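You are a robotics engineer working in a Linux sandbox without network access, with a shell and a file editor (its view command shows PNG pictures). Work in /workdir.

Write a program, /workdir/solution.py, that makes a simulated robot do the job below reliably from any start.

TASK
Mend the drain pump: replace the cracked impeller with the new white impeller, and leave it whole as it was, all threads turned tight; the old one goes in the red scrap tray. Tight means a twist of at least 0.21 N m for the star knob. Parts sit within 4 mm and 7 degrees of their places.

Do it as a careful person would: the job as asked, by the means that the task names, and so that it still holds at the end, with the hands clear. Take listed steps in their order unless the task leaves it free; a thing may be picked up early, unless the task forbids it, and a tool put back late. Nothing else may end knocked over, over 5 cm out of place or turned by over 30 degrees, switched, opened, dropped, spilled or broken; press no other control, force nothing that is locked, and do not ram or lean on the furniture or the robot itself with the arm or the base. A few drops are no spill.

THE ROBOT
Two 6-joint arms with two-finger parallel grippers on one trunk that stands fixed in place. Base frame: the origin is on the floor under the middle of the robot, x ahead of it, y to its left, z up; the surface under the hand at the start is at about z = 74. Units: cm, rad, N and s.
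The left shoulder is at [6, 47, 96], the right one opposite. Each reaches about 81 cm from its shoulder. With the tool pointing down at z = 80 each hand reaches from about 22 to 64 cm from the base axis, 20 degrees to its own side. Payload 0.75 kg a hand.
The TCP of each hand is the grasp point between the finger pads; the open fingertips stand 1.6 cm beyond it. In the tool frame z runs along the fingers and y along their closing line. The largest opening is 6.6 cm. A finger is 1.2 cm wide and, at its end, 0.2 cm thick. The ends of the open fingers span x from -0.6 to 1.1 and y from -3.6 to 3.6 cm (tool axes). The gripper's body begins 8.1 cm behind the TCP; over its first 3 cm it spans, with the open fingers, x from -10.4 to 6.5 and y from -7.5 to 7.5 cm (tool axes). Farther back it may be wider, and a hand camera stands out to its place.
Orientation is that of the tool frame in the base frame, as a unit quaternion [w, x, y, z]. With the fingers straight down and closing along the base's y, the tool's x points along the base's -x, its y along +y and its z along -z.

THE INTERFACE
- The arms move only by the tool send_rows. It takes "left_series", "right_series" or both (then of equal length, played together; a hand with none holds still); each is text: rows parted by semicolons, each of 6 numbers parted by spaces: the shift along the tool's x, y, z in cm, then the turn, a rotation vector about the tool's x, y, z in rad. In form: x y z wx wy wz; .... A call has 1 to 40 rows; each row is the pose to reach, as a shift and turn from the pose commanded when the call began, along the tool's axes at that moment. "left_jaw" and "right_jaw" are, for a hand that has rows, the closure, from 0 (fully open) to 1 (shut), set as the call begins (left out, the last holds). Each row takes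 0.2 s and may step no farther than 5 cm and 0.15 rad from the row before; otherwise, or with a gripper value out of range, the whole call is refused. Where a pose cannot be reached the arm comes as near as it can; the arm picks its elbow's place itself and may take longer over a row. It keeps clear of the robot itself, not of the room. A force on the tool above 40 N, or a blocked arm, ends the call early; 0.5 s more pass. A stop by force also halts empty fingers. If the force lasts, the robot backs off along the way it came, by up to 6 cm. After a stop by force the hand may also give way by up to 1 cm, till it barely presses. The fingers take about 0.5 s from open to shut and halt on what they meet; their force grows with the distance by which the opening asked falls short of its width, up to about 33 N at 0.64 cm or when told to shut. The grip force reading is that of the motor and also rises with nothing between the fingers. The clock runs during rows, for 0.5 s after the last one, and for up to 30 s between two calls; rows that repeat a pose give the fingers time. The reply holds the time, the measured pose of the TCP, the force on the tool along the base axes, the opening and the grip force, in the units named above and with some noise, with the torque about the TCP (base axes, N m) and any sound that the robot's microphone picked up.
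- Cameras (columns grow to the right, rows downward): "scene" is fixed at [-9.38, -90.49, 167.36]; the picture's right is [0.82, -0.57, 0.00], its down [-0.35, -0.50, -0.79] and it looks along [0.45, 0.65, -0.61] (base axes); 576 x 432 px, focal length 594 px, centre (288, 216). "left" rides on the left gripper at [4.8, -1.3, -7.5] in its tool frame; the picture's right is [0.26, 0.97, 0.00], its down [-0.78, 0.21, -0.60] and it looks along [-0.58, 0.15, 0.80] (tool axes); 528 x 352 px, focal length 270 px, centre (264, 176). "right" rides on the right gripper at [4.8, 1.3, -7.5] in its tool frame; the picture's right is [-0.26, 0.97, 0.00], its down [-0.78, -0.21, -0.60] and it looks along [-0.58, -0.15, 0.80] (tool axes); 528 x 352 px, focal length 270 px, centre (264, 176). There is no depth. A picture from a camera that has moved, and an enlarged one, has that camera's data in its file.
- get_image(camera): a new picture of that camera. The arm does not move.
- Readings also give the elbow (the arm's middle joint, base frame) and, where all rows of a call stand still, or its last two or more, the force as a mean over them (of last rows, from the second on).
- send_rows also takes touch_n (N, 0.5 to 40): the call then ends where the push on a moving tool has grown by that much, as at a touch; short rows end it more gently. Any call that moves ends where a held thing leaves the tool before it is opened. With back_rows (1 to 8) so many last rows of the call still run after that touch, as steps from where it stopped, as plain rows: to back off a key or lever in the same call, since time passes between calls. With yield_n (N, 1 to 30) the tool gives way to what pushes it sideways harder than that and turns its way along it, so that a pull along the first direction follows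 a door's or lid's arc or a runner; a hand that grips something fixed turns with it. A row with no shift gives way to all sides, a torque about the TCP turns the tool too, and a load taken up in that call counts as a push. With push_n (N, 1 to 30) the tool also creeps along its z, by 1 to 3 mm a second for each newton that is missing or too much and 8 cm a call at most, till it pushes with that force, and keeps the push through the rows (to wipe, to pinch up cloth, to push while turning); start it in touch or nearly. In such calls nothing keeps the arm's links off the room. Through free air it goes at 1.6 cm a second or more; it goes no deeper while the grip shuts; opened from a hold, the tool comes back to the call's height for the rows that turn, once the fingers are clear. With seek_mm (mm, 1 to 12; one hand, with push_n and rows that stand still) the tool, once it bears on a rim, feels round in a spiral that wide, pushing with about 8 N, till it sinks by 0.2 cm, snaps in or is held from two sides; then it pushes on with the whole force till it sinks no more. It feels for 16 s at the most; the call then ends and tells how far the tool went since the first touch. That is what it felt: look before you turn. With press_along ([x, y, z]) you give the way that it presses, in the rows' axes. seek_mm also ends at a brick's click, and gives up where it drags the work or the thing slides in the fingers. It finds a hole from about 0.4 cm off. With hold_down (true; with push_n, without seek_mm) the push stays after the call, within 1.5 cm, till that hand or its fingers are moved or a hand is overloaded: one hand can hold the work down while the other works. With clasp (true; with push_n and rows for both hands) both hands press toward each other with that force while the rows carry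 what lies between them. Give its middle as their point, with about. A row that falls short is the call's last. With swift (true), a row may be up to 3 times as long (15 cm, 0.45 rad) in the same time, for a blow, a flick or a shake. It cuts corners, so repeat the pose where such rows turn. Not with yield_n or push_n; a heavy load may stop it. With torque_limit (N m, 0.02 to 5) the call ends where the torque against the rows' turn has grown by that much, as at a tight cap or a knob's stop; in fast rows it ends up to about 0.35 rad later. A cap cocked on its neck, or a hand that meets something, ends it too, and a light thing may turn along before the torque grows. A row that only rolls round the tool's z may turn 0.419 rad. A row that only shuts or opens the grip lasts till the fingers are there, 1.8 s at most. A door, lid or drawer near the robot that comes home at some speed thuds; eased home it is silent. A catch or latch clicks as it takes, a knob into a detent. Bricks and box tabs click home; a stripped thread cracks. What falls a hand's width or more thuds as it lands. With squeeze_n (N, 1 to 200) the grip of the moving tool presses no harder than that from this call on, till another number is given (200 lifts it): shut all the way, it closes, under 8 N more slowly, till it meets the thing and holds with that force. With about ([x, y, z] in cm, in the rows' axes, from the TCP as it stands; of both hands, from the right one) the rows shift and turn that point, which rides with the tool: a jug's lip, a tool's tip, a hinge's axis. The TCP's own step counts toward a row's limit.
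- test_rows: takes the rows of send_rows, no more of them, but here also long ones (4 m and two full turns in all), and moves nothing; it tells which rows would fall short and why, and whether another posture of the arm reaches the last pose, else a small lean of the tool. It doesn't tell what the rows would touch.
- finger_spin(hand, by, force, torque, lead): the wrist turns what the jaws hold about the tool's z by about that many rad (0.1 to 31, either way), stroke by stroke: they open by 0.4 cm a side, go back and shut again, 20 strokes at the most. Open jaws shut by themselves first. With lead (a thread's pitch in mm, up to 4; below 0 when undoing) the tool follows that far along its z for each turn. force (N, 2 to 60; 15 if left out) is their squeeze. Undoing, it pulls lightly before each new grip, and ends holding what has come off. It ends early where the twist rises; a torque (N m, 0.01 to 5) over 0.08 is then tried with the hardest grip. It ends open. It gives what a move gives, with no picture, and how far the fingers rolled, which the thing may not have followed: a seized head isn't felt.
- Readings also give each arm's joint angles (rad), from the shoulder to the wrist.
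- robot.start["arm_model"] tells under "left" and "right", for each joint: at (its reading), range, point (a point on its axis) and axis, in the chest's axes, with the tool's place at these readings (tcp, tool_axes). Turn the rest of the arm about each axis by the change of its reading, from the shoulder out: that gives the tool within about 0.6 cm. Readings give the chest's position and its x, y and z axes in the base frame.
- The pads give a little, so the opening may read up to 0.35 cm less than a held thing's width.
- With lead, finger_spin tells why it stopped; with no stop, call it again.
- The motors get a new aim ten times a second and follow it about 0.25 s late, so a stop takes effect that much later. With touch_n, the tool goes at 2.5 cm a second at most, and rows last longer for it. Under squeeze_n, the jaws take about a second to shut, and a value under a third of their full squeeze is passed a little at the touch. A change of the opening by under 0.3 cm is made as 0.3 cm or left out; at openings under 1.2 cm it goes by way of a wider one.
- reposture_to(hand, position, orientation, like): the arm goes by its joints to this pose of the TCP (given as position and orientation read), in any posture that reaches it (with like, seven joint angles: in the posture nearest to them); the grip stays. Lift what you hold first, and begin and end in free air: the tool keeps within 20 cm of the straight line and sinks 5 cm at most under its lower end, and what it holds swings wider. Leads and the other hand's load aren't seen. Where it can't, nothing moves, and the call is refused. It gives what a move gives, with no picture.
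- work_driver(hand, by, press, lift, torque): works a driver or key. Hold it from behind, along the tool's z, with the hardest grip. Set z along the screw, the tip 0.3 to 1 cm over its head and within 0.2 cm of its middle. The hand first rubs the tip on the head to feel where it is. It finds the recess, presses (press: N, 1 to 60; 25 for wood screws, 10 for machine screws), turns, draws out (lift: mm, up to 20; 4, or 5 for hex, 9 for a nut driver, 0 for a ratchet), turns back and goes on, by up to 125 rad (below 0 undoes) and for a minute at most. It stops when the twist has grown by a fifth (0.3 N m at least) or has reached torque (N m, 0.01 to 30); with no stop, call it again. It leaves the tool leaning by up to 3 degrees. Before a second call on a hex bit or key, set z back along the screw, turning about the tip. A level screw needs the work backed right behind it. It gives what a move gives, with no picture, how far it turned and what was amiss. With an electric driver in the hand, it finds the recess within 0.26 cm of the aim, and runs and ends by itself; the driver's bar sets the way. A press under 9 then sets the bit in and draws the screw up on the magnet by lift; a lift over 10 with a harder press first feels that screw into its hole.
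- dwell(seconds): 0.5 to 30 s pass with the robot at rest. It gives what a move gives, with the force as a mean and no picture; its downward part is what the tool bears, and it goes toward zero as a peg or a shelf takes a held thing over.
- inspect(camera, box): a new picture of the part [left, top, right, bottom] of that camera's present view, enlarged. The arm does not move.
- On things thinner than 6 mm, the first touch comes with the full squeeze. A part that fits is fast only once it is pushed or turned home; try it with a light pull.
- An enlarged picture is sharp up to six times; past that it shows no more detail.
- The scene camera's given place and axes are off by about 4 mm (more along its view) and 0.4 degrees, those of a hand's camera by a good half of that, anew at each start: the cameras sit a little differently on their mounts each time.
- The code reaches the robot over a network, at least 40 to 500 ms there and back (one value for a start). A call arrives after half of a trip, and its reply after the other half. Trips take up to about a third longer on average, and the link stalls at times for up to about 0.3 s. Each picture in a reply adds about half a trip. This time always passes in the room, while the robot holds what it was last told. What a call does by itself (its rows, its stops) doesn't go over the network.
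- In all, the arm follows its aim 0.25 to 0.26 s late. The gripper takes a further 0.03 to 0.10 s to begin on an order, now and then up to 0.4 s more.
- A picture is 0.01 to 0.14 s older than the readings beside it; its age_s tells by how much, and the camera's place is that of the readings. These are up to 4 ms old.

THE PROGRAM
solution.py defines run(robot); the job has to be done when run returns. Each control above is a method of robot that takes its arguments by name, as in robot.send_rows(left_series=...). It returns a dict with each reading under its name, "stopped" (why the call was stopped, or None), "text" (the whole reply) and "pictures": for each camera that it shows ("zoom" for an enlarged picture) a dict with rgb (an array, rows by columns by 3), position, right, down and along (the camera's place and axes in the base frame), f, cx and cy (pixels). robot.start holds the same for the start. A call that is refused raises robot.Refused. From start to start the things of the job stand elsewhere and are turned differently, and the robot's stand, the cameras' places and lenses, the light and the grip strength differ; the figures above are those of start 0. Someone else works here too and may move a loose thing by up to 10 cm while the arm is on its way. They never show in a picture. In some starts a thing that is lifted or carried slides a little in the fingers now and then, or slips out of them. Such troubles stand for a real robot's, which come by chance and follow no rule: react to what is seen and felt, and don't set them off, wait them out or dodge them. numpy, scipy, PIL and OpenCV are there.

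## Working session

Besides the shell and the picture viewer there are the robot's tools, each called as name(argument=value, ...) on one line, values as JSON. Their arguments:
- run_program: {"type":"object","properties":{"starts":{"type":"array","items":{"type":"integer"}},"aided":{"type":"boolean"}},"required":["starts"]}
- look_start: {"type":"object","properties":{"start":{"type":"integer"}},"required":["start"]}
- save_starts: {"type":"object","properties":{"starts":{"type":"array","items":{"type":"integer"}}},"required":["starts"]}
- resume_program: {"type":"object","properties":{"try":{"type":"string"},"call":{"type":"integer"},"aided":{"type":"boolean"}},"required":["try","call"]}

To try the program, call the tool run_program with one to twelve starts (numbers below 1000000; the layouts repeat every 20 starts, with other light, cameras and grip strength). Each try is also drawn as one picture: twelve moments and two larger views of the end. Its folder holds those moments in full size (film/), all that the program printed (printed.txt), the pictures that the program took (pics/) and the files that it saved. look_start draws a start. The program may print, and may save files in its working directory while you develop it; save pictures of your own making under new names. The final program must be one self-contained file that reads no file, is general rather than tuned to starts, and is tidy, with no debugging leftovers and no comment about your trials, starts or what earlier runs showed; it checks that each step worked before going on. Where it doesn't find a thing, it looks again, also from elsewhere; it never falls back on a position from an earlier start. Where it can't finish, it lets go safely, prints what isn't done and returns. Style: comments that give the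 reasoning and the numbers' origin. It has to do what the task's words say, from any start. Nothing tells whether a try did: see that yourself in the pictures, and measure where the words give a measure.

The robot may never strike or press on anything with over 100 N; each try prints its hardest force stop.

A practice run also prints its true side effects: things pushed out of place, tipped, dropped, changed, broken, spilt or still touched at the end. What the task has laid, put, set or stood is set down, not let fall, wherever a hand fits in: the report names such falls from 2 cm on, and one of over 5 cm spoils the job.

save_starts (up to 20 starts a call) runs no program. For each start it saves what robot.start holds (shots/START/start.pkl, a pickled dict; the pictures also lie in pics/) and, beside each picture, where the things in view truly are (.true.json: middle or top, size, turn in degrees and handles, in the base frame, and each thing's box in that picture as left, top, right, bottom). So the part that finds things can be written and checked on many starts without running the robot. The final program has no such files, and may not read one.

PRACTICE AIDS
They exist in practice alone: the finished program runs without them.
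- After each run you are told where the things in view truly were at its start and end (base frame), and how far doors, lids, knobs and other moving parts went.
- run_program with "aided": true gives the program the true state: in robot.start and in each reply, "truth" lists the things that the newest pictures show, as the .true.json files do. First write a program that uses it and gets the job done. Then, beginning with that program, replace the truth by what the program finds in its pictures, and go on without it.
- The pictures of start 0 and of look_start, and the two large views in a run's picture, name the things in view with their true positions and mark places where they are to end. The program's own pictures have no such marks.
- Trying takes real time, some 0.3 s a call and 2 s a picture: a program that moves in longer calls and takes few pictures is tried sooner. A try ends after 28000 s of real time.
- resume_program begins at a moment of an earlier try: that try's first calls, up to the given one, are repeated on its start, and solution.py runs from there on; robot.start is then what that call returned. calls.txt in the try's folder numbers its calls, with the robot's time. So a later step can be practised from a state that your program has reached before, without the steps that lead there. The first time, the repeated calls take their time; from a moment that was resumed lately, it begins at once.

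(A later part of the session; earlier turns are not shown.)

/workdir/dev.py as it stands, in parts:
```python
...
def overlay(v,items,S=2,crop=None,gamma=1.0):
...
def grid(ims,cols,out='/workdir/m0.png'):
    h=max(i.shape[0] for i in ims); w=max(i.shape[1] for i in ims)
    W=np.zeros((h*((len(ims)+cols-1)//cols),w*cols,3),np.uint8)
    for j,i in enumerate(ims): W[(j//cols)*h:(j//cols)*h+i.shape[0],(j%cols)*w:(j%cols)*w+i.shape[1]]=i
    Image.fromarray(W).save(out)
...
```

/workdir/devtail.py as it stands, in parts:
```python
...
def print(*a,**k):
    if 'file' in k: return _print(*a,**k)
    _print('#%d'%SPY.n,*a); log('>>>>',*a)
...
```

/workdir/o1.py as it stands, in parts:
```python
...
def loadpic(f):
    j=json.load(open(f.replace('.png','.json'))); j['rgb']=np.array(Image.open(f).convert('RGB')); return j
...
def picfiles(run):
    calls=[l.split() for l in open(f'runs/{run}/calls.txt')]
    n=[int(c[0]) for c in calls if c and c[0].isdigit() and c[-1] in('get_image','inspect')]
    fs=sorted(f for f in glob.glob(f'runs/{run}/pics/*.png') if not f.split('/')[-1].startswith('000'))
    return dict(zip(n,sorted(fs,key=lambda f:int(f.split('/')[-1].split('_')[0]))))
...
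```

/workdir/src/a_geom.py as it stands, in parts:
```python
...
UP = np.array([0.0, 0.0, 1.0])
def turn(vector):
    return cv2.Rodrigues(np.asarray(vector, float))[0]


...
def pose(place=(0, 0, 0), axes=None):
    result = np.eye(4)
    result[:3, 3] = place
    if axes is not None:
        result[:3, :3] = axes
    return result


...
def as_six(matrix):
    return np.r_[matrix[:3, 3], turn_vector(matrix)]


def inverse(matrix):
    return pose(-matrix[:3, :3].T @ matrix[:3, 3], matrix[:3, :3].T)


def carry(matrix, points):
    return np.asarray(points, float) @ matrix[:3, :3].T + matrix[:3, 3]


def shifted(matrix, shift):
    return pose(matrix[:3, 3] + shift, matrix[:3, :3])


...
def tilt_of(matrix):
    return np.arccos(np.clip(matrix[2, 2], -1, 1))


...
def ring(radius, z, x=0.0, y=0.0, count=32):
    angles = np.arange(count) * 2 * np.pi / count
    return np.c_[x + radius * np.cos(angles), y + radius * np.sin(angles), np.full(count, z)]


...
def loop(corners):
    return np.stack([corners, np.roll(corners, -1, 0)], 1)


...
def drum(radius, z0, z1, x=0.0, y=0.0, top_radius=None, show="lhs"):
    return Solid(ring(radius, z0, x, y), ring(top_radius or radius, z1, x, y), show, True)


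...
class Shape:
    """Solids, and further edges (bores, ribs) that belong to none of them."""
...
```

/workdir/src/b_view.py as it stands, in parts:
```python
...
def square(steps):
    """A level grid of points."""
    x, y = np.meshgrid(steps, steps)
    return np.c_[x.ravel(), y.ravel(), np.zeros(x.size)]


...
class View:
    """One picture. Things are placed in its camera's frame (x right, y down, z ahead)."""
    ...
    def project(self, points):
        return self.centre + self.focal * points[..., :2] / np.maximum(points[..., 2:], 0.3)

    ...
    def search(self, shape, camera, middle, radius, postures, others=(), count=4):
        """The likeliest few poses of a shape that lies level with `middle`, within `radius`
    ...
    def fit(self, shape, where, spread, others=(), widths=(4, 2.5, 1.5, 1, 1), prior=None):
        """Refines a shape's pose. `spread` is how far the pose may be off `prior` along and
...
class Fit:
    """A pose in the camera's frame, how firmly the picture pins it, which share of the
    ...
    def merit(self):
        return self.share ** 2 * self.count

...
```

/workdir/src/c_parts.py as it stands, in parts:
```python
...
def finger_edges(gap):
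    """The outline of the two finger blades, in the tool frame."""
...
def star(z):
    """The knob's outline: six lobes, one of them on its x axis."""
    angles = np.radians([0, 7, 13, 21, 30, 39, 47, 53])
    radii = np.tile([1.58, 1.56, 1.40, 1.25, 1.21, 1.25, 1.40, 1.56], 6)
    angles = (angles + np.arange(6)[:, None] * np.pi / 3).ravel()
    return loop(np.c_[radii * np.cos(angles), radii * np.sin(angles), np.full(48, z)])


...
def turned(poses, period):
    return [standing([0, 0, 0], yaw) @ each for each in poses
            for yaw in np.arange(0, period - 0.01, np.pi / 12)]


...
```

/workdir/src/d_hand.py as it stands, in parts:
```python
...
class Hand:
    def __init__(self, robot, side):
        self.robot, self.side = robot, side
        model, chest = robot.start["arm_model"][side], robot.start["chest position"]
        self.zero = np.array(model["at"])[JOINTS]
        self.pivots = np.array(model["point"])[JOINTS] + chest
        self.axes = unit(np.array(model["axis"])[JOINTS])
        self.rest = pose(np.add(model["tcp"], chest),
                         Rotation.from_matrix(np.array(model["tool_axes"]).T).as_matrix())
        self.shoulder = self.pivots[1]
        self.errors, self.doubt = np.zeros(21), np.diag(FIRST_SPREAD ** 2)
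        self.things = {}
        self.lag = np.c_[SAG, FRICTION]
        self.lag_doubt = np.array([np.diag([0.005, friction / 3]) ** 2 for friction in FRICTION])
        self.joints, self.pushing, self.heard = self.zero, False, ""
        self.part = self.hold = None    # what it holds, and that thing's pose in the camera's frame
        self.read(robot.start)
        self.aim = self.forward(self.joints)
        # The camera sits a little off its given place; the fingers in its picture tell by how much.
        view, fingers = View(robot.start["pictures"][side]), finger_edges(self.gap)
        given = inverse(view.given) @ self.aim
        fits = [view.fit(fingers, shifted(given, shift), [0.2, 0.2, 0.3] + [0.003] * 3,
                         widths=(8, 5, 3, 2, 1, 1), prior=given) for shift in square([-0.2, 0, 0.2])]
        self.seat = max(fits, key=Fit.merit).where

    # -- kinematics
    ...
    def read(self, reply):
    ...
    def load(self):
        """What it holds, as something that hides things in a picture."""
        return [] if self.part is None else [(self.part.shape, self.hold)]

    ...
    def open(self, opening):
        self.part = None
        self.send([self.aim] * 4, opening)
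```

View /workdir/m0.png

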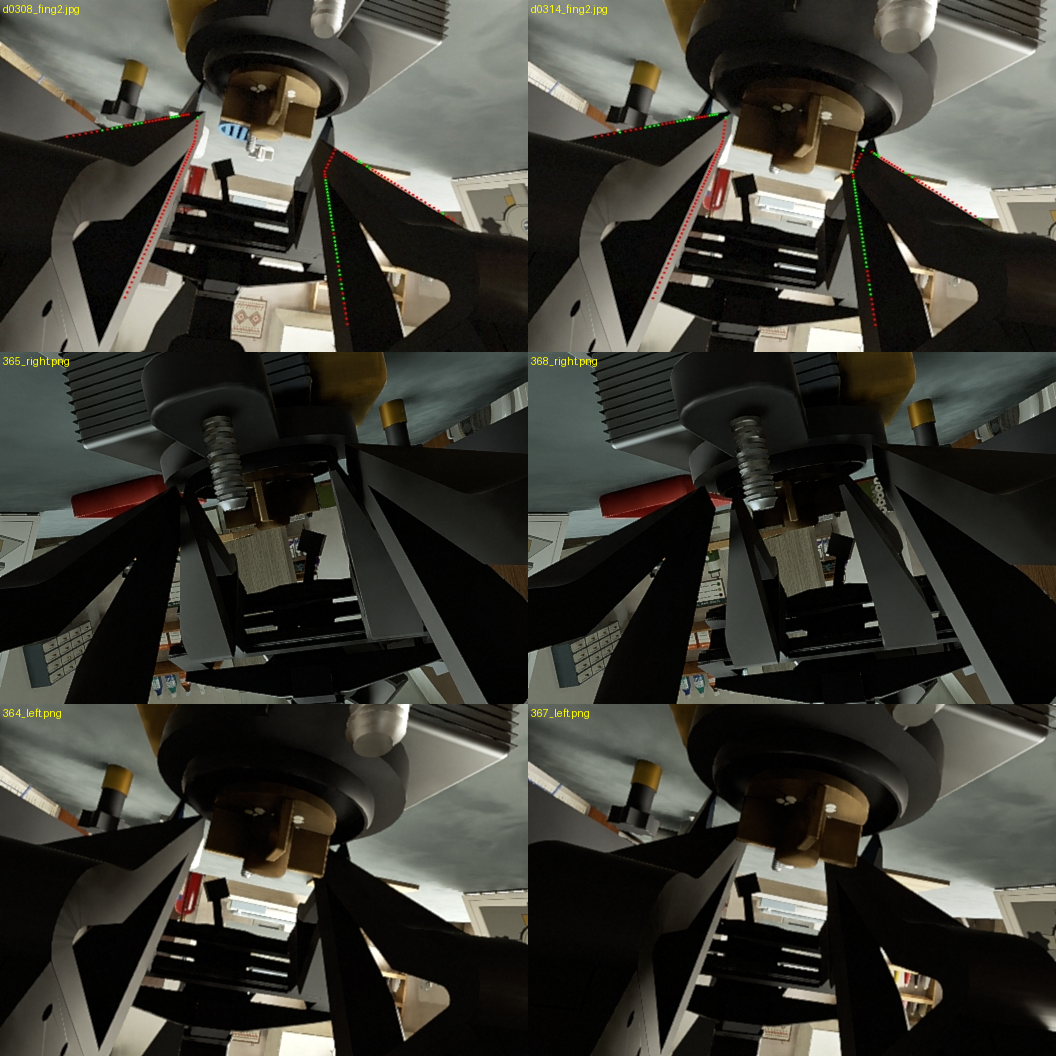

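```bash
cd /workdir && cat dev.py | head -30; ls shots | tr '\n' ' '; cat > s2.py <<'EOF'
import pickle,sys,glob
exec(''.join(open(f).read() for f in sorted(glob.glob('src/[a-e]_*.py'))))
np.set_printoptions(precision=2,suppress=True,linewidth=200)
class R: pass
for s in range(20):
    r=R(); r.start=pickle.load(open(f'shots/{s}/start.pkl','rb'))
    out=''
    for side in ('left','right'):
        H=Hand(r,side); v=View(r.start['pictures'][side]); given=inverse(v.given)@H.aim
        f=v.fit(finger_edges(H.gap),H.seat,[1e-4]*6,widths=(1,))
        d=as_six(inverse(given)@H.seat)
        out+=' %s f%.0f share %.2f %s %s |'%(side[0],v.focal,f.share,d[:3],np.degrees(d[3:]))
    print(s,out)
EOF
export OMP_NUM_THREADS=1 OPENBLAS_NUM_THREADS=1; python3 s2.py
```

```text
import pickle, glob, json
from PIL import Image
for _f in ['a_geom','b_view','c_parts']:
    exec(open(f'/workdir/src/{_f}.py').read())
def loadpic(f):
    j=json.load(open(f.replace('.png','.json'))); j['rgb']=np.array(Image.open(f).convert('RGB')); return j
def overlay(v,items,S=2,crop=None,gamma=1.0):
    im=cv2.resize((255*(v.rgb/255.)**gamma).astype(np.uint8),None,fx=S,fy=S,interpolation=cv2.INTER_CUBIC)
    for k,(sh,w) in enumerate(items):
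        P,T=v.outline(sh,w,[it for j,it in enumerate(items) if j!=k],spacing=2.5 if S>=2 else 4)
        if not len(P): continue
        sp,n=v.spots_and_normals(w,P,T); d,s=v.nearest_edges(sp,n,1)
        for u,dd,ss in zip(sp,d,s):
            col=(0,255,0) if abs(dd)<1.2 and ss>0.3 else (255,0,0)
            cv2.circle(im,tuple(np.round((u*S-0.5)*16).astype(int)),12,col,-1,cv2.LINE_AA,4)
    if crop is not None: im=im[int(crop[1]*S):int(crop[3]*S),int(crop[0]*S):int(crop[2]*S)]
    return im
def grid(ims,cols,out='/workdir/m0.png'):
    h=max(i.shape[0] for i in ims); w=max(i.shape[1] for i in ims)
    W=np.zeros((h*((len(ims)+cols-1)//cols),w*cols,3),np.uint8)
    for j,i in enumerate(ims): W[(j//cols)*h:(j//cols)*h+i.shape[0],(j%cols)*w:(j%cols)*w+i.shape[1]]=i
    Image.fromarray(W).save(out)
def shiftsearch(v,sh,where,R=40,blur=2.0,step=1.5):
    P,T=v.outline(sh,where,spacing=5,clip=False); sp,n=v.spots_and_normals(where,P,T)
    g=np.arange(-R,R+.1,step); G=np.stack(np.meshgrid(g,g),-1).reshape(-1,2)
    sc=np.concatenate([v.agreement(sp[None]+G[i:i+500,None],n[None],blur).sum(1) for i in range(0,len(G),500)])
    d=G[np.argmax(sc)]; c=sp.mean(0)
    a,b=unit(v.rays(c)),unit(v.rays(c+d))
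    return pose(axes=turn(np.cross(a,b)))@where
def q2R(q): return Rotation.from_quat([q[1],q[2],q[3],q[0]]).as_matrix()
0 1 10 11 12 13 14 15 16 17 18 19 2 3 4 5 6 7 8 9 0  l f270 share 0.99 [0.18 0.18 0.06] [ 0.03 -0.02 -0.09] | r f270 share 0.99 [ 0.23  0.01 -0.41] [ 0.14  0.03 -0.22] |
1  l f270 share 0.99 [-0.05  0.11 -0.16] [ 0.08 -0.    0.02] | r f270 share 0.99 [0.01 0.16 0.69] [-0.06 -0.01  0.01] |
2  l f270 share 0.98 [ 0.08  0.04 -0.08] [ 0.04  0.04 -0.  ] | r f270 share 0.97 [ 0.2   0.01 -0.65] [-0.    0.    0.01] |
3  l f270 share 0.99 [0.02 0.   0.25] [-0.   -0.01  0.14] | r f270 share 0.94 [-0.06 -0.14 -0.28] [ 0.07  0.01 -0.03] |
4  l f270 share 1.00 [-0.35 -0.01 -0.03] [ 0.1   0.02 -0.07] | r f270 share 0.98 [-0.06 -0.09  0.31] [ 0.04  0.   -0.08] |
5  l f270 share 0.80 [-0.02 -0.16 -1.39] [-0.13 -0.06  0.31] | r f270 share 0.99 [ 0.18 -0.02 -0.3 ] [-0.09  0.02  0.09] |
6  l f270 share 0.97 [-0.09  0.11  0.01] [-0.06  0.01  0.11] | r f270 share 0.98 [-0.02  0.01  0.04] [ 0.01  0.01 -0.17] |
7  l f270 share 0.99 [ 0.02  0.22 -0.04] [-0.06  0.03  0.15] | r f270 share 0.97 [-0.23  0.05  0.37] [ 0.01 -0.01 -0.13] |
8  l f270 share 1.00 [ 0.2  -0.11 -0.32] [0.08 0.04 0.11] | r f270 share 1.00 [ 0.01 -0.22  0.29] [ 0.02  0.04 -0.01] |
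9  l f270 share 0.98 [-0.13  0.21  0.26] [-0.04 -0.01  0.05] | r f270 share 0.99 [-0.08 -0.2   0.2 ] [ 0.06 -0.03 -0.04] |
10  l f270 share 0.99 [-0.21 -0.38  0.02] [ 0.16  0.05 -0.1 ] | r f270 share 0.99 [-0.32  0.02  0.39] [ 0.12 -0.   -0.2 ] |
11  l f270 share 1.00 [ 0.15 -0.08  0.06] [0.05 0.05 0.1 ] | r f270 share 0.98 [ 0.33 -0.2  -0.01] [-0.02  0.06 -0.06] |
12  l f270 share 0.99 [-0.22  0.1  -0.03] [-0.07 -0.04  0.09] | r f270 share 0.98 [-0.06  0.2   0.18] [-0.2  -0.01  0.24] |
13  l f270 share 0.99 [0.02 0.13 0.04] [-0.01  0.   -0.06] | r f270 share 1.00 [-0.08  0.14  0.05] [-0.16  0.06  0.11] |
14  l f270 share 1.00 [ 0.18 -0.16 -0.24] [-0.12  0.    0.24] | r f270 share 0.99 [-0.09 -0.11  0.27] [ 0.02  0.01 -0.06] |
15  l f270 share 0.99 [-0.   -0.03  0.1 ] [-0.14 -0.05  0.26] | r f270 share 0.98 [-0.11 -0.1   0.33] [-0.13 -0.01  0.2 ] |
16  l f270 share 0.99 [-0.06  0.07  0.26] [ 0.05  0.11 -0.02] | r f270 share 0.98 [ 0.23  0.04 -0.36] [-0.03 -0.1   0.08] |
17  l f270 share 0.98 [ 0.3  -0.3  -0.64] [ 0.03 -0.03  0.07] | r f270 share 0.99 [ 0.04 -0.31 -0.09] [ 0.   -0.05 -0.05] |
18  l f270 share 0.98 [ 0.04 -0.01 -0.14] [0.04 0.03 0.1 ] | r f270 share 1.00 [ 0.22  0.04 -0.34] [ 0.03 -0.04  0.04] |
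19  l f270 share 0.99 [ 0.07 -0.06  0.23] [-0.01 -0.07 -0.05] | r f270 share 0.99 [-0.28  0.14 -0.12] [ 0.01 -0.06 -0.06] |
```

```bash
cd /workdir && cat > s3.py <<'EOF'
import pickle,sys,glob
exec(open('dev.py').read())
exec(''.join(open(f).read() for f in sorted(glob.glob('src/[d-e]_*.py'))))
np.set_printoptions(precision=2,suppress=True,linewidth=200)
class R: pass
r=R(); r.start=pickle.load(open('shots/5/start.pkl','rb')); side='left'
H=Hand(r,side); v=View(r.start['pictures'][side]); given=inverse(v.given)@H.aim; F=finger_edges(H.gap)
fits=[v.fit(F,shifted(given,sh+[0,0,z]),[0.3,0.3,0.5]+[0.004]*3,widths=(8,5,3,2,1,1),prior=given) for sh in square([-0.4,-0.2,0,0.2,0.4]) for z in (-0.8,0,0.8)]
fits.sort(key=lambda f:-f.merit())
for f in fits[:75:6]:
    d=as_six(inverse(given)@f.where); print('%.2f'%f.share,f.count,d[:3],np.degrees(d[3:]))
grid([overlay(v,[(F,H.seat)],S=2,gamma=0.6),overlay(v,[(F,fits[0].where)],S=2,gamma=0.6)],1)
EOF
python3 s3.py
```

```text
0.99 169 [-0.71 -0.12  0.5 ] [-0.05 -0.13  0.04]
0.99 169 [-0.71 -0.12  0.5 ] [-0.05 -0.14  0.04]
0.80 235 [-0.02 -0.15 -1.41] [-0.1  -0.14  0.42]
0.69 203 [-0.21  0.07 -0.61] [-0.08 -0.16  0.02]
0.65 189 [-0.43 -0.37 -0.13] [ 0.   -0.09  0.03]
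0.51 250 [ 0.3   0.26 -1.73] [-0.13 -0.13 -0.02]
0.41 216 [ 0.07 -0.15 -0.83] [ 0.02 -0.05 -0.02]
0.38 201 [ 0.15 -0.14 -0.36] [-0.   -0.05 -0.01]
0.36 160 [-0.52  0.47  0.63] [-0.   -0.05  0.01]
0.32 185 [ 0.25 -0.12  0.21] [-0.01 -0.03  0.01]
0.31 173 [ 0.33 -0.11  0.69] [-0.02 -0.02  0.04]
0.26 186 [0.54 0.3  0.28] [-0.04 -0.03  0.  ]
0.25 170 [ 0.14 -0.59  0.84] [-0.   -0.01  0.04]
```

View /workdir/m0.png

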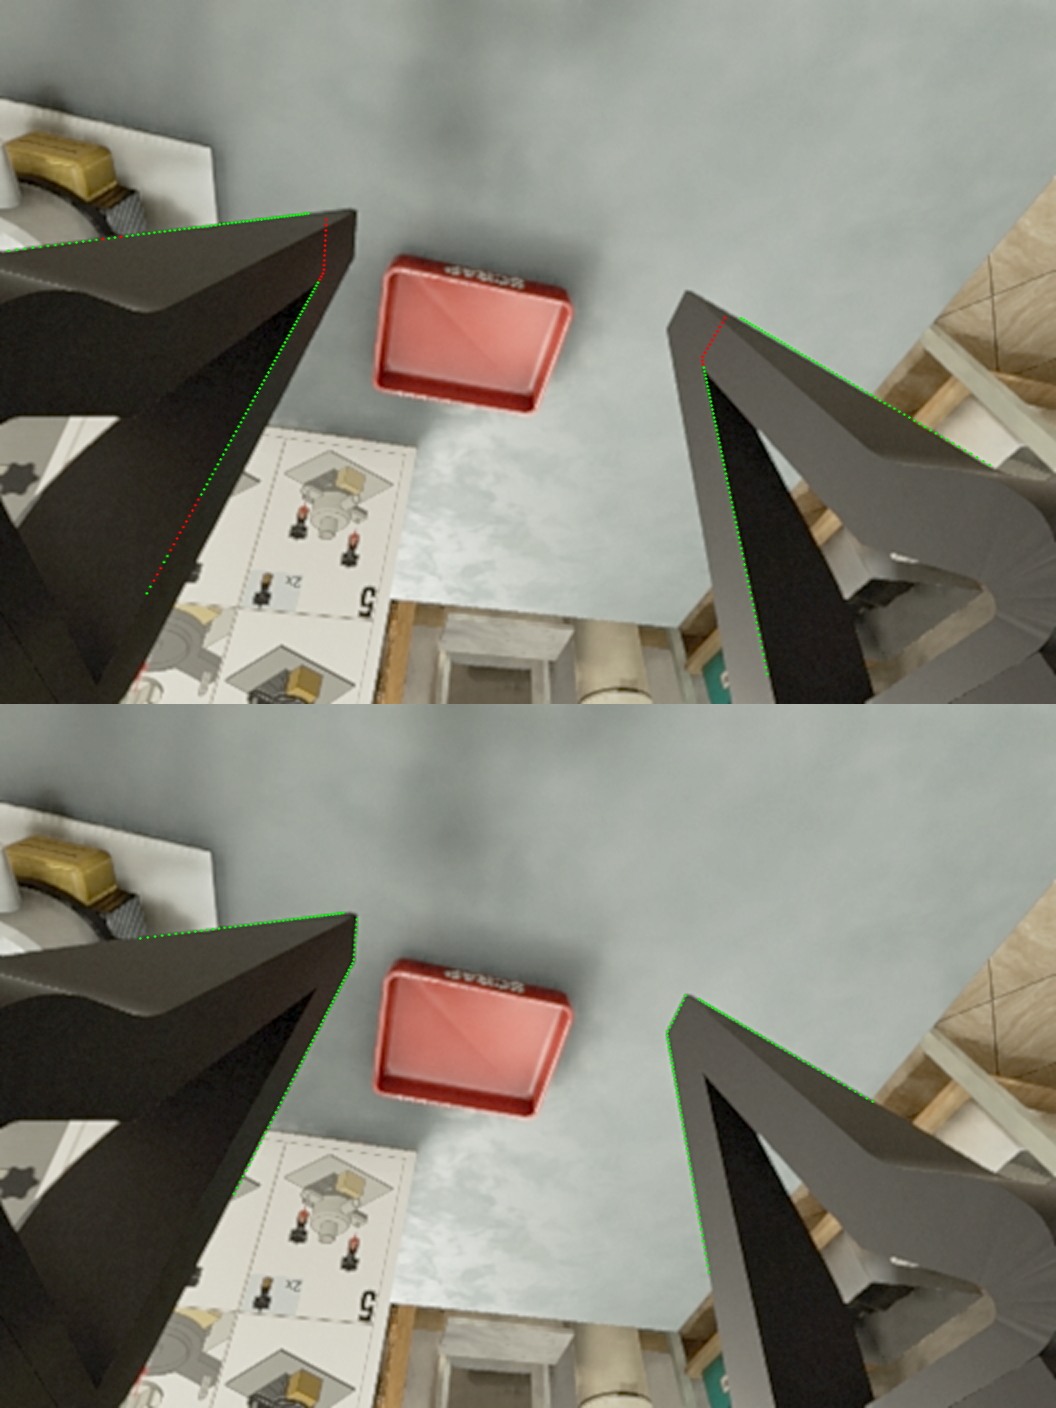

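```bash
cd /workdir && cat > ed.py <<'EOF'
def sub(path, old, new):
    s=open(path).read(); assert s.count(old)==1,(path,old,s.count(old)); open(path,'w').write(s.replace(old,new))
def between(path, a, b, new):
    s=open(path).read(); assert s.count(a)==1,(a,s.count(a)); i=s.index(a); j=s.index(b,i+1); open(path,'w').write(s[:i]+new+s[j:])
EOF
python3 - <<'EOF'
exec(open('/workdir/ed.py').read())
sub('/workdir/src/d_hand.py','''        fits = [view.fit(fingers, shifted(given, shift), [0.2, 0.2, 0.3] + [0.003] * 3,
                         widths=(8, 5, 3, 2, 1, 1), prior=given) for shift in square([-0.2, 0, 0.2])]
        self.seat = max(fits, key=Fit.merit).where
''','''        fits = [view.fit(fingers, shifted(given, shift + [0, 0, depth]), [0.25, 0.25, 0.4] + [0.003] * 3,
                         widths=(8, 5, 3, 2, 1, 1), prior=given)
                for shift in square(np.linspace(-0.4, 0.4, 5)) for depth in (-0.9, 0, 0.9)]
        self.seat = max(fits, key=lambda fit: fit.share).where
''')
EOF
sed -i 's/for s in range(20):/for s in map(int,sys.argv[1:]):/' s2.py
```

```text
(no output)
```

save_starts(starts=[100,101,102,103,104,105,106,107,108,109,110,111,112,113,114,115,116,117,118,119])

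```text
shots/100: start.pkl, pics/000_scene.true.json, pics/000_right.true.json, pics/000_left.true.json
shots/101: start.pkl, pics/000_scene.true.json, pics/000_right.true.json, pics/000_left.true.json
shots/102: start.pkl, pics/000_scene.true.json, pics/000_right.true.json, pics/000_left.true.json
shots/103: start.pkl, pics/000_scene.true.json, pics/000_right.true.json, pics/000_left.true.json
shots/104: start.pkl, pics/000_scene.true.json, pics/000_right.true.json, pics/000_left.true.json
shots/105: start.pkl, pics/000_scene.true.json, pics/000_right.true.json, pics/000_left.true.json
shots/106: start.pkl, pics/000_scene.true.json, pics/000_right.true.json, pics/000_left.true.json
shots/107: start.pkl, pics/000_scene.true.json, pics/000_right.true.json, pics/000_left.true.json
shots/108: start.pkl, pics/000_scene.true.json, pics/000_right.true.json, pics/000_left.true.json
shots/109: start.pkl, pics/000_scene.true.json, pics/000_right.true.json, pics/000_left.true.json
shots/110: start.pkl, pics/000_scene.true.json, pics/000_right.true.json, pics/000_left.true.json
shots/111: start.pkl, pics/000_scene.true.json, pics/000_right.true.json, pics/000_left.true.json
shots/112: start.pkl, pics/000_scene.true.json, pics/000_right.true.json, pics/000_left.true.json
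shots/113: start.pkl, pics/000_scene.true.json, pics/000_right.true.json, pics/000_left.true.json
shots/114: start.pkl, pics/000_scene.true.json, pics/000_right.true.json, pics/000_left.true.json
shots/115: start.pkl, pics/000_scene.true.json, pics/000_right.true.json, pics/000_left.true.json
shots/116: start.pkl, pics/000_scene.true.json, pics/000_right.true.json, pics/000_left.true.json
shots/117: start.pkl, pics/000_scene.true.json, pics/000_right.true.json, pics/000_left.true.json
shots/118: start.pkl, pics/000_scene.true.json, pics/000_right.true.json, pics/000_left.true.json
shots/119: start.pkl, pics/000_scene.true.json, pics/000_right.true.json, pics/000_left.true.json
```

```bash
cd /workdir && export OMP_NUM_THREADS=1 OPENBLAS_NUM_THREADS=1; time python3 s2.py 1 5 17 $(seq 100 119); python3 - <<'EOF'
import json,glob
for s in list(range(20))+list(range(100,120)):
    t=json.load(open(f'/workdir/shots/{s}/pics/000_scene.true.json'))
    t=t if isinstance(t,list) else t.get('things',t)
    print(s,[(x['name'].split()[-1],x.get('centre') or x.get('middle'),x.get('tilt')) for x in t if any(k in x['name'] for k in ('motor','white','tray','board'))])
EOF
```

```text
1  l f270 share 0.99 [-0.05  0.11 -0.16] [ 0.08 -0.    0.02] | r f270 share 0.99 [0.01 0.16 0.69] [-0.06 -0.01  0.01] |
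5  l f270 share 0.99 [-0.71 -0.12  0.5 ] [-0.04 -0.08  0.04] | r f270 share 0.98 [ 0.18 -0.02 -0.3 ] [-0.09  0.02  0.09] |
17  l f270 share 0.99 [ 0.3  -0.3  -0.64] [ 0.03 -0.03  0.07] | r f270 share 0.99 [ 0.04 -0.31 -0.09] [ 0.   -0.05 -0.05] |
100  l f270 share 1.00 [-0.12 -0.12  0.03] [-0.01 -0.02 -0.02] | r f270 share 0.95 [ 0.04  0.08 -0.3 ] [ 0.03 -0.04 -0.1 ] |
101  l f270 share 0.99 [-0.21  0.06  0.24] [-0.1  -0.08  0.15] | r f270 share 0.94 [-0.17 -0.16 -0.03] [-0.02 -0.09 -0.01] |
102  l f270 share 1.00 [ 0.18 -0.05  0.14] [ 0.04 -0.02 -0.02] | r f270 share 0.99 [ 0.4  -0.09 -0.05] [ 0.02  0.05 -0.08] |
103  l f270 share 0.98 [-0.12 -0.06  0.03] [-0.13  0.03  0.25] | r f270 share 0.96 [-0.03 -0.18 -0.33] [ 0.06  0.05 -0.04] |
104  l f270 share 1.00 [-0.09 -0.09  0.08] [-0.02  0.03  0.19] | r f270 share 0.98 [-0.02  0.01  0.03] [-0.02 -0.05 -0.04] |
105  l f270 share 1.00 [0.25 0.12 0.01] [ 0.04  0.05 -0.  ] | r f270 share 0.99 [ 0.   -0.12 -0.35] [ 0.08 -0.02 -0.11] |
106  l f270 share 0.98 [-0.12  0.21 -0.13] [ 0.01 -0.01 -0.05] | r f270 share 0.99 [ 0.07 -0.   -0.16] [-0.1   0.07  0.16] |
107  l f270 share 1.00 [0.13 0.23 0.12] [-0.04 -0.02  0.11] | r f270 share 0.99 [-0.42 -0.09  0.45] [ 0.06 -0.03 -0.2 ] |
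108  l f270 share 1.00 [-0.12  0.15 -0.13] [-0.03  0.03  0.09] | r f270 share 0.98 [-0.17 -0.14 -0.25] [-0.09 -0.05 -0.04] |
109  l f270 share 0.98 [ 0.02  0.15 -0.  ] [ 0.01  0.04 -0.08] | r f270 share 0.98 [ 0.23  0.32 -0.22] [ 0.05  0.03 -0.15] |
110  l f270 share 0.99 [-0.29  0.21  0.3 ] [-0.13 -0.01  0.08] | r f270 share 0.97 [-0.06 -0.02 -0.33] [-0.09 -0.01  0.04] |
111  l f270 share 1.00 [ 0.06  0.38 -0.01] [-0.    0.07  0.03] | r f270 share 0.99 [ 0.11 -0.06  0.  ] [-0.04  0.07 -0.  ] |
112  l f270 share 1.00 [-0.15 -0.04 -0.23] [-0.06 -0.06  0.15] | r f270 share 0.94 [-0.07  0.21 -0.14] [-0.02  0.06 -0.01] |
113  l f270 share 0.99 [-0.37 -0.2   0.11] [-0.1  -0.07  0.2 ] | r f270 share 0.98 [-0.06 -0.2  -0.16] [-0.1   0.    0.19] |
114  l f270 share 0.99 [-0.28  0.42  0.19] [-0.02  0.05 -0.03] | r f270 share 0.95 [-0.11  0.16  0.24] [ 0.04  0.03 -0.18] |
115  l f270 share 0.99 [ 0.12  0.12 -0.28] [-0.02  0.01  0.06] | r f270 share 0.98 [ 0.07  0.09 -0.24] [ 0.06 -0.05 -0.15] |
116  l f270 share 1.00 [0.13 0.17 0.06] [ 0.05  0.11 -0.1 ] | r f270 share 0.96 [-0.25 -0.06  0.22] [ 0.06 -0.01 -0.06] |
117  l f270 share 0.99 [-0.04  0.17  0.08] [-0.05 -0.01  0.16] | r f270 share 0.99 [-0.03  0.39 -0.17] [ 0.02 -0.06 -0.02] |
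118  l f270 share 0.98 [ 0.1   0.17 -0.13] [-0.08 -0.03  0.2 ] | r f270 share 1.00 [ 0.05  0.06 -0.32] [ 0.15 -0.02 -0.12] |
119  l f270 share 0.99 [-0.25  0.21  0.26] [ 0.    0.05 -0.06] | r f270 share 0.99 [ 0.    0.18 -0.4 ] [ 0.02 -0.03 -0.05] |
0 [('motor', [49.0, -9.0, 77.5], 0), ('impeller', [50.6, -42.1, 75.8], 0), ('tray', [53.0, 16.0, 75.2], 0)]
1 [('motor', [49.0, -9.0, 77.5], 0), ('impeller', [54.8, -41.1, 75.8], 0), ('tray', [53.0, 16.0, 75.2], 0), ('board', [52.1, -35.0, 75.1], 0)]
2 [('motor', [49.0, -9.0, 77.5], 0), ('impeller', [53.0, -30.5, 75.8], 0), ('tray', [53.0, 16.0, 75.2], 0), ('board', [53.0, -34.0, 75.1], 0)]
3 [('motor', [49.0, -9.0, 77.5], 0), ('impeller', [50.7, -35.8, 75.8], 0), ('board', [53.0, -34.0, 75.1], 0), ('tray', [53.0, 16.0, 75.2], 0)]
4 [('motor', [49.0, -9.0, 77.5], 0), ('impeller', [46.5, -37.2, 75.8], 0), ('tray', [53.0, 16.0, 75.2], 0)]
5 [('motor', [49.0, -19.0, 77.5], 0), ('impeller', [39.6, -45.7, 75.0], 0), ('tray', [53.0, 6.0, 75.2], 0), ('board', [56.0, -48.0, 75.1], 0)]
6 [('motor', [49.0, -9.0, 77.5], 0), ('impeller', [46.1, -36.7, 75.7], 26), ('tray', [53.0, 16.0, 75.2], 0)]
7 [('motor', [49.0, -9.0, 77.5], 0), ('impeller', [53.0, -30.9, 75.8], 0), ('tray', [53.0, 16.0, 75.2], 0)]
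8 [('motor', [49.0, -19.0, 77.5], 0), ('impeller', [50.7, -48.3, 75.8], 0), ('tray', [53.0, 6.0, 75.2], 0), ('board', [52.1, -46.7, 75.1], 0)]
9 [('motor', [49.0, -9.0, 77.5], 0), ('impeller', [54.4, -40.5, 75.8], 0), ('tray', [53.0, 16.0, 75.2], 0), ('board', [51.0, -38.1, 75.1], 0)]
10 [('motor', [49.0, -9.0, 77.5], 0), ('impeller', [53.0, -30.5, 75.8], 0), ('tray', [50.4, 20.2, 75.2], 0), ('board', [53.0, -34.0, 75.1], 0)]
11 [('motor', [54.0, -14.0, 77.5], 0), ('impeller', [52.3, -40.9, 75.8], 0), ('tray', [58.0, 11.0, 75.2], 0), ('board', [58.0, -39.0, 75.1], 0)]
12 [('motor', [49.0, -14.0, 77.5], 0), ('impeller', [53.1, -45.5, 75.8], 0), ('board', [51.7, -41.3, 75.1], 0), ('tray', [52.6, 15.1, 75.2], 0)]
13 [('motor', [49.0, -19.0, 77.5], 0), ('impeller', [57.9, -46.7, 75.8], 0), ('tray', [53.0, 6.0, 75.2], 0), ('board', [53.0, -44.0, 75.1], 0)]
14 [('motor', [49.0, -9.0, 77.5], 0), ('impeller', [53.0, -30.5, 75.8], 0), ('tray', [51.4, 20.8, 75.2], 0), ('board', [53.0, -34.0, 75.1], 0)]
15 [('motor', [49.0, -9.0, 77.5], 0), ('impeller', [51.8, -38.6, 75.8], 0), ('tray', [53.0, 16.0, 75.2], 0), ('board', [50.8, -36.4, 75.1], 0)]
16 [('motor', [49.0, -14.0, 77.5], 0), ('impeller', [53.0, -35.5, 75.8], 0), ('board', [53.0, -39.0, 75.1], 0), ('tray', [53.0, 11.0, 75.2], 0)]
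17 [('motor', [49.0, -9.0, 77.5], 0), ('impeller', [50.7, -41.6, 75.8], 0), ('tray', [53.0, 16.0, 75.2], 0)]
18 [('motor', [49.0, -14.0, 77.5], 0), ('impeller', [56.4, -45.3, 75.8], 0), ('tray', [53.0, 11.0, 75.2], 0), ('board', [52.8, -40.6, 75.1], 0)]
19 [('motor', [49.0, -14.0, 77.5], 0), ('impeller', [53.0, -35.5, 75.8], 0), ('tray', [53.0, 11.0, 75.2], 0), ('board', [53.0, -39.0, 75.1], 0)]
100 [('motor', [49.0, -9.0, 77.5], 0), ('impeller', [50.6, -42.1, 75.8], 0), ('board', [50.3, -35.8, 75.1], 0), ('tray', [53.0, 16.0, 75.2], 0)]
101 [('motor', [49.0, -9.0, 77.5], 0), ('impeller', [54.8, -41.1, 75.8], 0), ('tray', [53.0, 16.0, 75.2], 0), ('board', [52.1, -35.0, 75.1], 0)]
102 [('motor', [49.0, -9.0, 77.5], 0), ('impeller', [53.0, -30.5, 75.8], 0), ('tray', [53.0, 16.0, 75.2], 0), ('board', [53.0, -34.0, 75.1], 0)]
103 [('motor', [49.0, -9.0, 77.5], 0), ('impeller', [50.7, -35.8, 75.8], 0), ('board', [53.0, -34.0, 75.1], 0), ('tray', [53.0, 16.0, 75.2], 0)]
104 [('motor', [49.0, -9.0, 77.5], 0), ('impeller', [46.5, -37.2, 75.8], 0), ('tray', [53.0, 16.0, 75.2], 0)]
105 [('motor', [49.0, -19.0, 77.5], 0), ('impeller', [39.6, -45.7, 75.0], 0), ('tray', [53.0, 6.0, 75.2], 0), ('board', [56.0, -48.0, 75.1], 0)]
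106 [('motor', [49.0, -9.0, 77.5], 0), ('impeller', [46.1, -36.7, 75.7], 26), ('tray', [53.0, 16.0, 75.2], 0)]
107 [('motor', [49.0, -9.0, 77.5], 0), ('impeller', [53.0, -30.9, 75.8], 0), ('tray', [53.0, 16.0, 75.2], 0), ('board', [52.9, -34.4, 75.1], 0)]
108 [('motor', [49.0, -19.0, 77.5], 0), ('impeller', [50.7, -48.3, 75.8], 0), ('tray', [53.0, 6.0, 75.2], 0), ('board', [52.1, -46.7, 75.1], 0)]
109 [('motor', [49.0, -9.0, 77.5], 0), ('impeller', [54.4, -40.5, 75.8], 0), ('tray', [53.0, 16.0, 75.2], 0), ('board', [51.0, -38.1, 75.1], 0)]
110 [('motor', [49.0, -9.0, 77.5], 0), ('impeller', [53.0, -30.5, 75.8], 0), ('board', [53.0, -34.0, 75.1], 0), ('tray', [50.4, 20.2, 75.2], 0)]
111 [('motor', [54.0, -14.0, 77.5], 0), ('impeller', [52.3, -40.9, 75.8], 0), ('board', [58.0, -39.0, 75.1], 0), ('tray', [58.0, 11.0, 75.2], 0)]
112 [('motor', [49.0, -14.0, 77.5], 0), ('impeller', [53.1, -45.5, 75.8], 0), ('tray', [52.6, 15.1, 75.2], 0), ('board', [51.7, -41.3, 75.1], 0)]
113 [('motor', [49.0, -19.0, 77.5], 0), ('impeller', [57.9, -46.7, 75.8], 0), ('tray', [53.0, 6.0, 75.2], 0), ('board', [53.0, -44.0, 75.1], 0)]
114 [('motor', [49.0, -9.0, 77.5], 0), ('impeller', [53.0, -30.5, 75.8], 0), ('tray', [51.4, 20.8, 75.2], 0), ('board', [53.0, -34.0, 75.1], 0)]
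115 [('motor', [49.0, -9.0, 77.5], 0), ('impeller', [51.8, -38.6, 75.8], 0), ('tray', [53.0, 16.0, 75.2], 0), ('board', [50.8, -36.4, 75.1], 0)]
116 [('motor', [49.0, -14.0, 77.5], 0), ('impeller', [53.0, -35.5, 75.8], 0), ('tray', [53.0, 11.0, 75.2], 0), ('board', [53.0, -39.0, 75.1], 0)]
117 [('motor', [49.0, -9.0, 77.5], 0), ('impeller', [50.7, -41.6, 75.8], 0), ('board', [51.0, -39.1, 75.1], 0), ('tray', [53.0, 16.0, 75.2], 0)]
118 [('motor', [49.0, -14.0, 77.5], 0), ('impeller', [56.4, -45.3, 75.8], 0), ('tray', [53.0, 11.0, 75.2], 0), ('board', [52.8, -40.6, 75.1], 0)]
119 [('motor', [49.0, -14.0, 77.5], 0), ('impeller', [53.0, -35.5, 75.8], 0), ('board', [53.0, -39.0, 75.1], 0), ('tray', [53.0, 11.0, 75.2], 0)]
real	0m39.458s
user	0m39.306s
sys	0m0.069s
```

```bash
cd /workdir && cat o1.py | head -30; ls runs/036_start17/pics/*_right.png | awk -F/ '{print $4}' | awk -F_ '$1>655 && $1<730' | tr '\n' ' '; echo; ls runs/027_start2/pics/*_right.png | tail -12 | tr '\n' ' '; tail -8 runs/027_start2/log.txt | cut -c1-300
```

```text
import sys,re,glob,pickle,json
from PIL import Image
for _f in ['a_geom','b_view','c_parts','d_hand','e_job']: exec(open(f'/workdir/src/{_f}.py').read())
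np.set_printoptions(precision=2,suppress=True,linewidth=200)
def loadpic(f):
    j=json.load(open(f.replace('.png','.json'))); j['rgb']=np.array(Image.open(f).convert('RGB')); return j
class R: pass
def picfiles(run):
    calls=[l.split() for l in open(f'runs/{run}/calls.txt')]
    n=[int(c[0]) for c in calls if c and c[0].isdigit() and c[-1] in('get_image','inspect')]
    fs=sorted(f for f in glob.glob(f'runs/{run}/pics/*.png') if not f.split('/')[-1].startswith('000'))
    return dict(zip(n,sorted(fs,key=lambda f:int(f.split('/')[-1].split('_')[0]))))
def fake(run):
    r=R(); r.start=pickle.load(open('shots/%d/start.pkl'%(int(run.split('start')[1])),'rb')); return r
if __name__=='__main__':
    run=sys.argv[1]; r=fake(run); job=Job(r); P=picfiles(run); L=open(f'runs/{run}/log.txt').read().split('\n')
    step=0; truth=None; rows=[]
    for i,l in enumerate(L):
        m=re.match(r'=== STEP (\d+)',l)
        if m: step=int(m[1])
        m=re.search(r'truth motor \[([-\d.]+), ([-\d.]+), [\d.]+\] y([-\d.]+)',l)
        if m: truth=standing([float(m[1]),float(m[2]),74],np.radians(float(m[3])+90))
        m=re.match(r'\s+#(\d+) (\w) obs pump',l)
        if not m or step not in(5,6,7,8): continue
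        H=job.right if m[2]=='r' else job.left; n=int(m[1]); v=View(loadpic(P[n]))
        job.mounted={OLD:OLD.seat} if step==6 else {}
        sh=job.shape_of(PUMP)
        mount=inverse(H.forward(np.array(r.start[H.side+'_joint angles'])[JOINTS]))@View(r.start['pictures'][H.side]).given
        tool=v.given@inverse(mount); q=H.backward(tool)
        cam=tool@inverse(H.seat); mask_fingers(v,H.seat,6.0)
657_right.png 659_right.png 661_right.png 663_right.png 665_right.png 667_right.png 669_right.png 671_right.png 673_right.png 675_right.png 678_right.png 681_right.png 684_right.png 686_right.png 688_right.png 690_right.png 692_right.png 694_right.png 701_right.png 703_right.png 705_right.png 707_right.png 710_right.png 717_right.png 719_right.png 721_right.png 723_right.png 725_right.png 727_right.png 729_right.png 
runs/027_start2/pics/575_right.png runs/027_start2/pics/585_right.png runs/027_start2/pics/593_right.png runs/027_start2/pics/600_right.png runs/027_start2/pics/610_right.png runs/027_start2/pics/619_right.png runs/027_start2/pics/634_right.png runs/027_start2/pics/637_right.png runs/027_start2/pics/640_right.png runs/027_start2/pics/643_right.png runs/027_start2/pics/646_right.png runs/027_start2/pics/652_right.png            ~^^^^^^^^^^
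  File "solution.py", line 665, in observe
    starts = view.search(shape, self.camera(), thing[:3, 3], radius, postures, others, 2)
  File "solution.py", line 283, in search
    tiles = int(np.ceil(radius / 4))     # within one tile the outline hardly changes
ValueError: cannot convert float NaN to integer

      truth motor [34.3, -13.8, 77.5] y-91.0 t0 | housing [32.9, -13.8, 82.6] y-91.0 t0 | knob [28.8, 0.6, 75.3] y-24.0 t81 | knob [34.2, -19.5, 82.5] y39.0 t0 | impeller [53.3, 16.2, 75.4] y-33.0 t0 | scrap None y-90.0 tNone | tray [53.3, 15.8, 75.2] y-90.0 t0 | board [53.0, -34.0, 75.1] y-90.0 t0
```

```bash
cd /workdir && cat > k3.py <<'EOF'
import sys
sys.argv=['x']; __name__='m'
exec(open('o1.py').read()); exec(open('dev.py').read().split('def loadpic')[0].split('for _f')[0]); 
src=open('dev.py').read(); exec(src[src.index('def overlay'):])
P=picfiles('036_start17'); Q=picfiles('027_start2')
ims=[]
for f,p in [(P[n],[32.6,4,76.5]) for n in (586,588,590,612,614,643)]+[(Q[n],[28.8,0.6,75.3]) for n in sorted(Q)[-6:]]:
    v=View(loadpic(f)); c=v.project(carry(inverse(v.given),p)); 
    x,y=np.clip(c,[60,60],[468,292]).astype(int); print(f,c)
    ims.append(overlay(v,[],S=3,crop=(x-60,y-60,x+60,y+60),gamma=0.6))
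grid(ims,4)
EOF
python3 k3.py
```

```text
runs/036_start17/pics/644_right.png [256.466 172.782]
runs/036_start17/pics/646_right.png [268.756 113.201]
runs/036_start17/pics/648_right.png [256.917 112.393]
runs/036_start17/pics/671_right.png [252.249  96.584]
runs/036_start17/pics/673_right.png [284.141 111.403]
runs/036_start17/pics/703_right.png [254.299 170.034]
runs/027_start2/pics/634_right.png [214.61  264.973]
runs/027_start2/pics/637_right.png [242.767 124.399]
runs/027_start2/pics/640_right.png [227.203 148.976]
runs/027_start2/pics/643_right.png [251.213  58.627]
runs/027_start2/pics/646_right.png [241.246  51.123]
runs/027_start2/pics/652_right.png [ 109.982 -133.617]
```

View /workdir/m0.png

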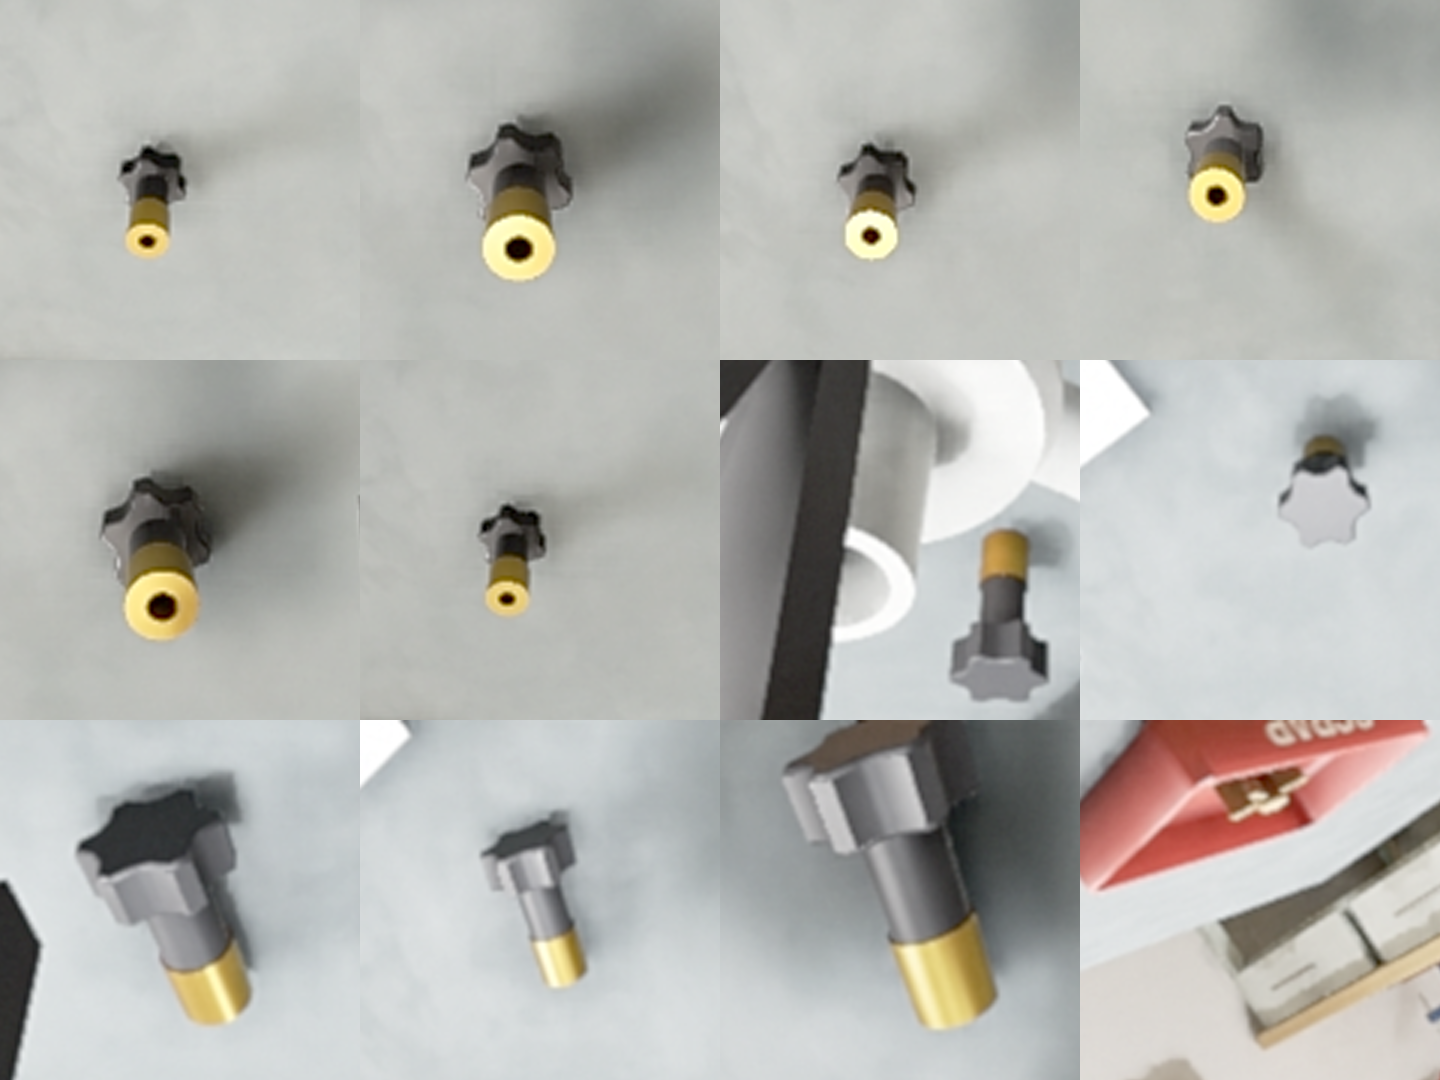

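```bash
cd /workdir && cat > k4.py <<'EOF'
import sys
__name__='m'
exec(open('o1.py').read()); src=open('dev.py').read(); exec(src[src.index('def overlay'):])
def knob(neck=0.88,lobes=0,core=1.3,hole=0,lr=0.36,z0=3.87,z1=5.08):
    S=[drum(0.88,0,1.8),drum(neck,1.8,z0,show='s'),drum(core,z0+0.02,z1-0.02,show='')]
    if lobes: S+=[drum(lr,z0+0.02,z1-0.02,x,y,show='s') for x,y,_ in ring(1.58-lr,0,count=6)]
    return Shape(S,[star(z0),star(z1)]+([loop(ring(hole,0))] if hole else []))
P=picfiles('036_start17'); R2='runs/027_start2/pics/%d_right.png'
ly=lambda spin: pose([-2.5,0,0.88],turn([0,1.42,0])@turn([0,0,spin]))
cases=[(P[n],[32.6,4,74],turned([pose([0,0,5.08],turn([0,np.pi,0]))],np.pi/3)) for n in (588,614)]
cases+=[(R2%n,[28.8,0.6,74],turned([ly(np.pi/6)],2*np.pi)) for n in (640,643,646)]
cases+=[(R2%n,[28.8,0.6,74],turned([ly(0)],2*np.pi)) for n in (640,)]
cases+=[(P[n],[24.4,-2.4,74],turned([np.eye(4)],np.pi/3)) for n in (571,574)]
W=[]
for f,p,post in cases:
    v=View(loadpic(f)); sh=knob(0.8,1,1.21,0.33)
    st=v.search(sh,v.given,np.array(p,float)+0.4*UP,4,post,count=8)
    fit=max((v.fit(sh,s,[1,1,1,0.2,0.2,0.3],widths=(5,4,2.5,1.5,1,1)) for s in st),key=Fit.merit); W.append((v,fit.where))
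for k in [(),(0.8,),(0.76,),(0.8,0,1.3,0.33),(0.8,1,1.21,0.33),(0.8,1,1.21,0.33,0.25),(0.8,1,1.21,0.3,0.45),(0.8,1,1.3,0.33,0.3)]:
    sh=knob(*k); print(k,' '.join('%.2f/%d'%(f.share,f.count) for f in [v.fit(sh,w,[.3,.3,.3,.1,.1,.2]) for v,w in W]))
sh=knob(0.8,1,1.21,0.33); ims=[]
for v,w in W:
    c=v.project(carry(w,[0,0,2.5])); x,y=np.clip(c,[60,60],[468,292]).astype(int)
    print(np.degrees(tilt_of(v.given@w)))
    ims.append(overlay(v,[(sh,w)],S=3,crop=(x-60,y-60,x+60,y+60),gamma=0.6))
grid(ims,4)
EOF
python3 k4.py
```

```text
() 0.81/95 0.82/100 0.83/108 0.87/69 0.66/122 0.51/111 0.89/88 0.82/111
(0.8,) 0.84/92 0.86/99 0.83/109 0.87/70 0.70/121 0.49/113 0.87/88 0.83/111
(0.76,) 0.87/92 0.84/98 0.83/109 0.88/71 0.71/122 0.50/114 0.87/88 0.81/112
(0.8, 0, 1.3, 0.33) 0.85/101 0.87/107 0.83/109 0.87/70 0.70/121 0.49/113 0.87/88 0.83/111
(0.8, 1, 1.21, 0.33) 0.88/108 0.86/114 0.82/139 0.87/85 0.70/151 0.49/137 0.94/91 0.82/128
(0.8, 1, 1.21, 0.33, 0.25) 0.89/112 0.86/119 0.80/139 0.77/93 0.75/169 0.50/141 0.91/102 0.81/134
(0.8, 1, 1.21, 0.3, 0.45) 0.87/102 0.87/107 0.81/130 0.89/86 0.67/153 0.49/130 0.91/84 0.83/110
(0.8, 1, 1.3, 0.33, 0.3) 0.91/104 0.86/108 0.83/130 0.87/83 0.75/154 0.51/131 0.94/89 0.85/113
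176.1529824143489
177.10864553787096
83.8083869595532
83.85540861568484
94.06349763197032
84.19495965549217
2.020340183590149
1.5309611773648766
```

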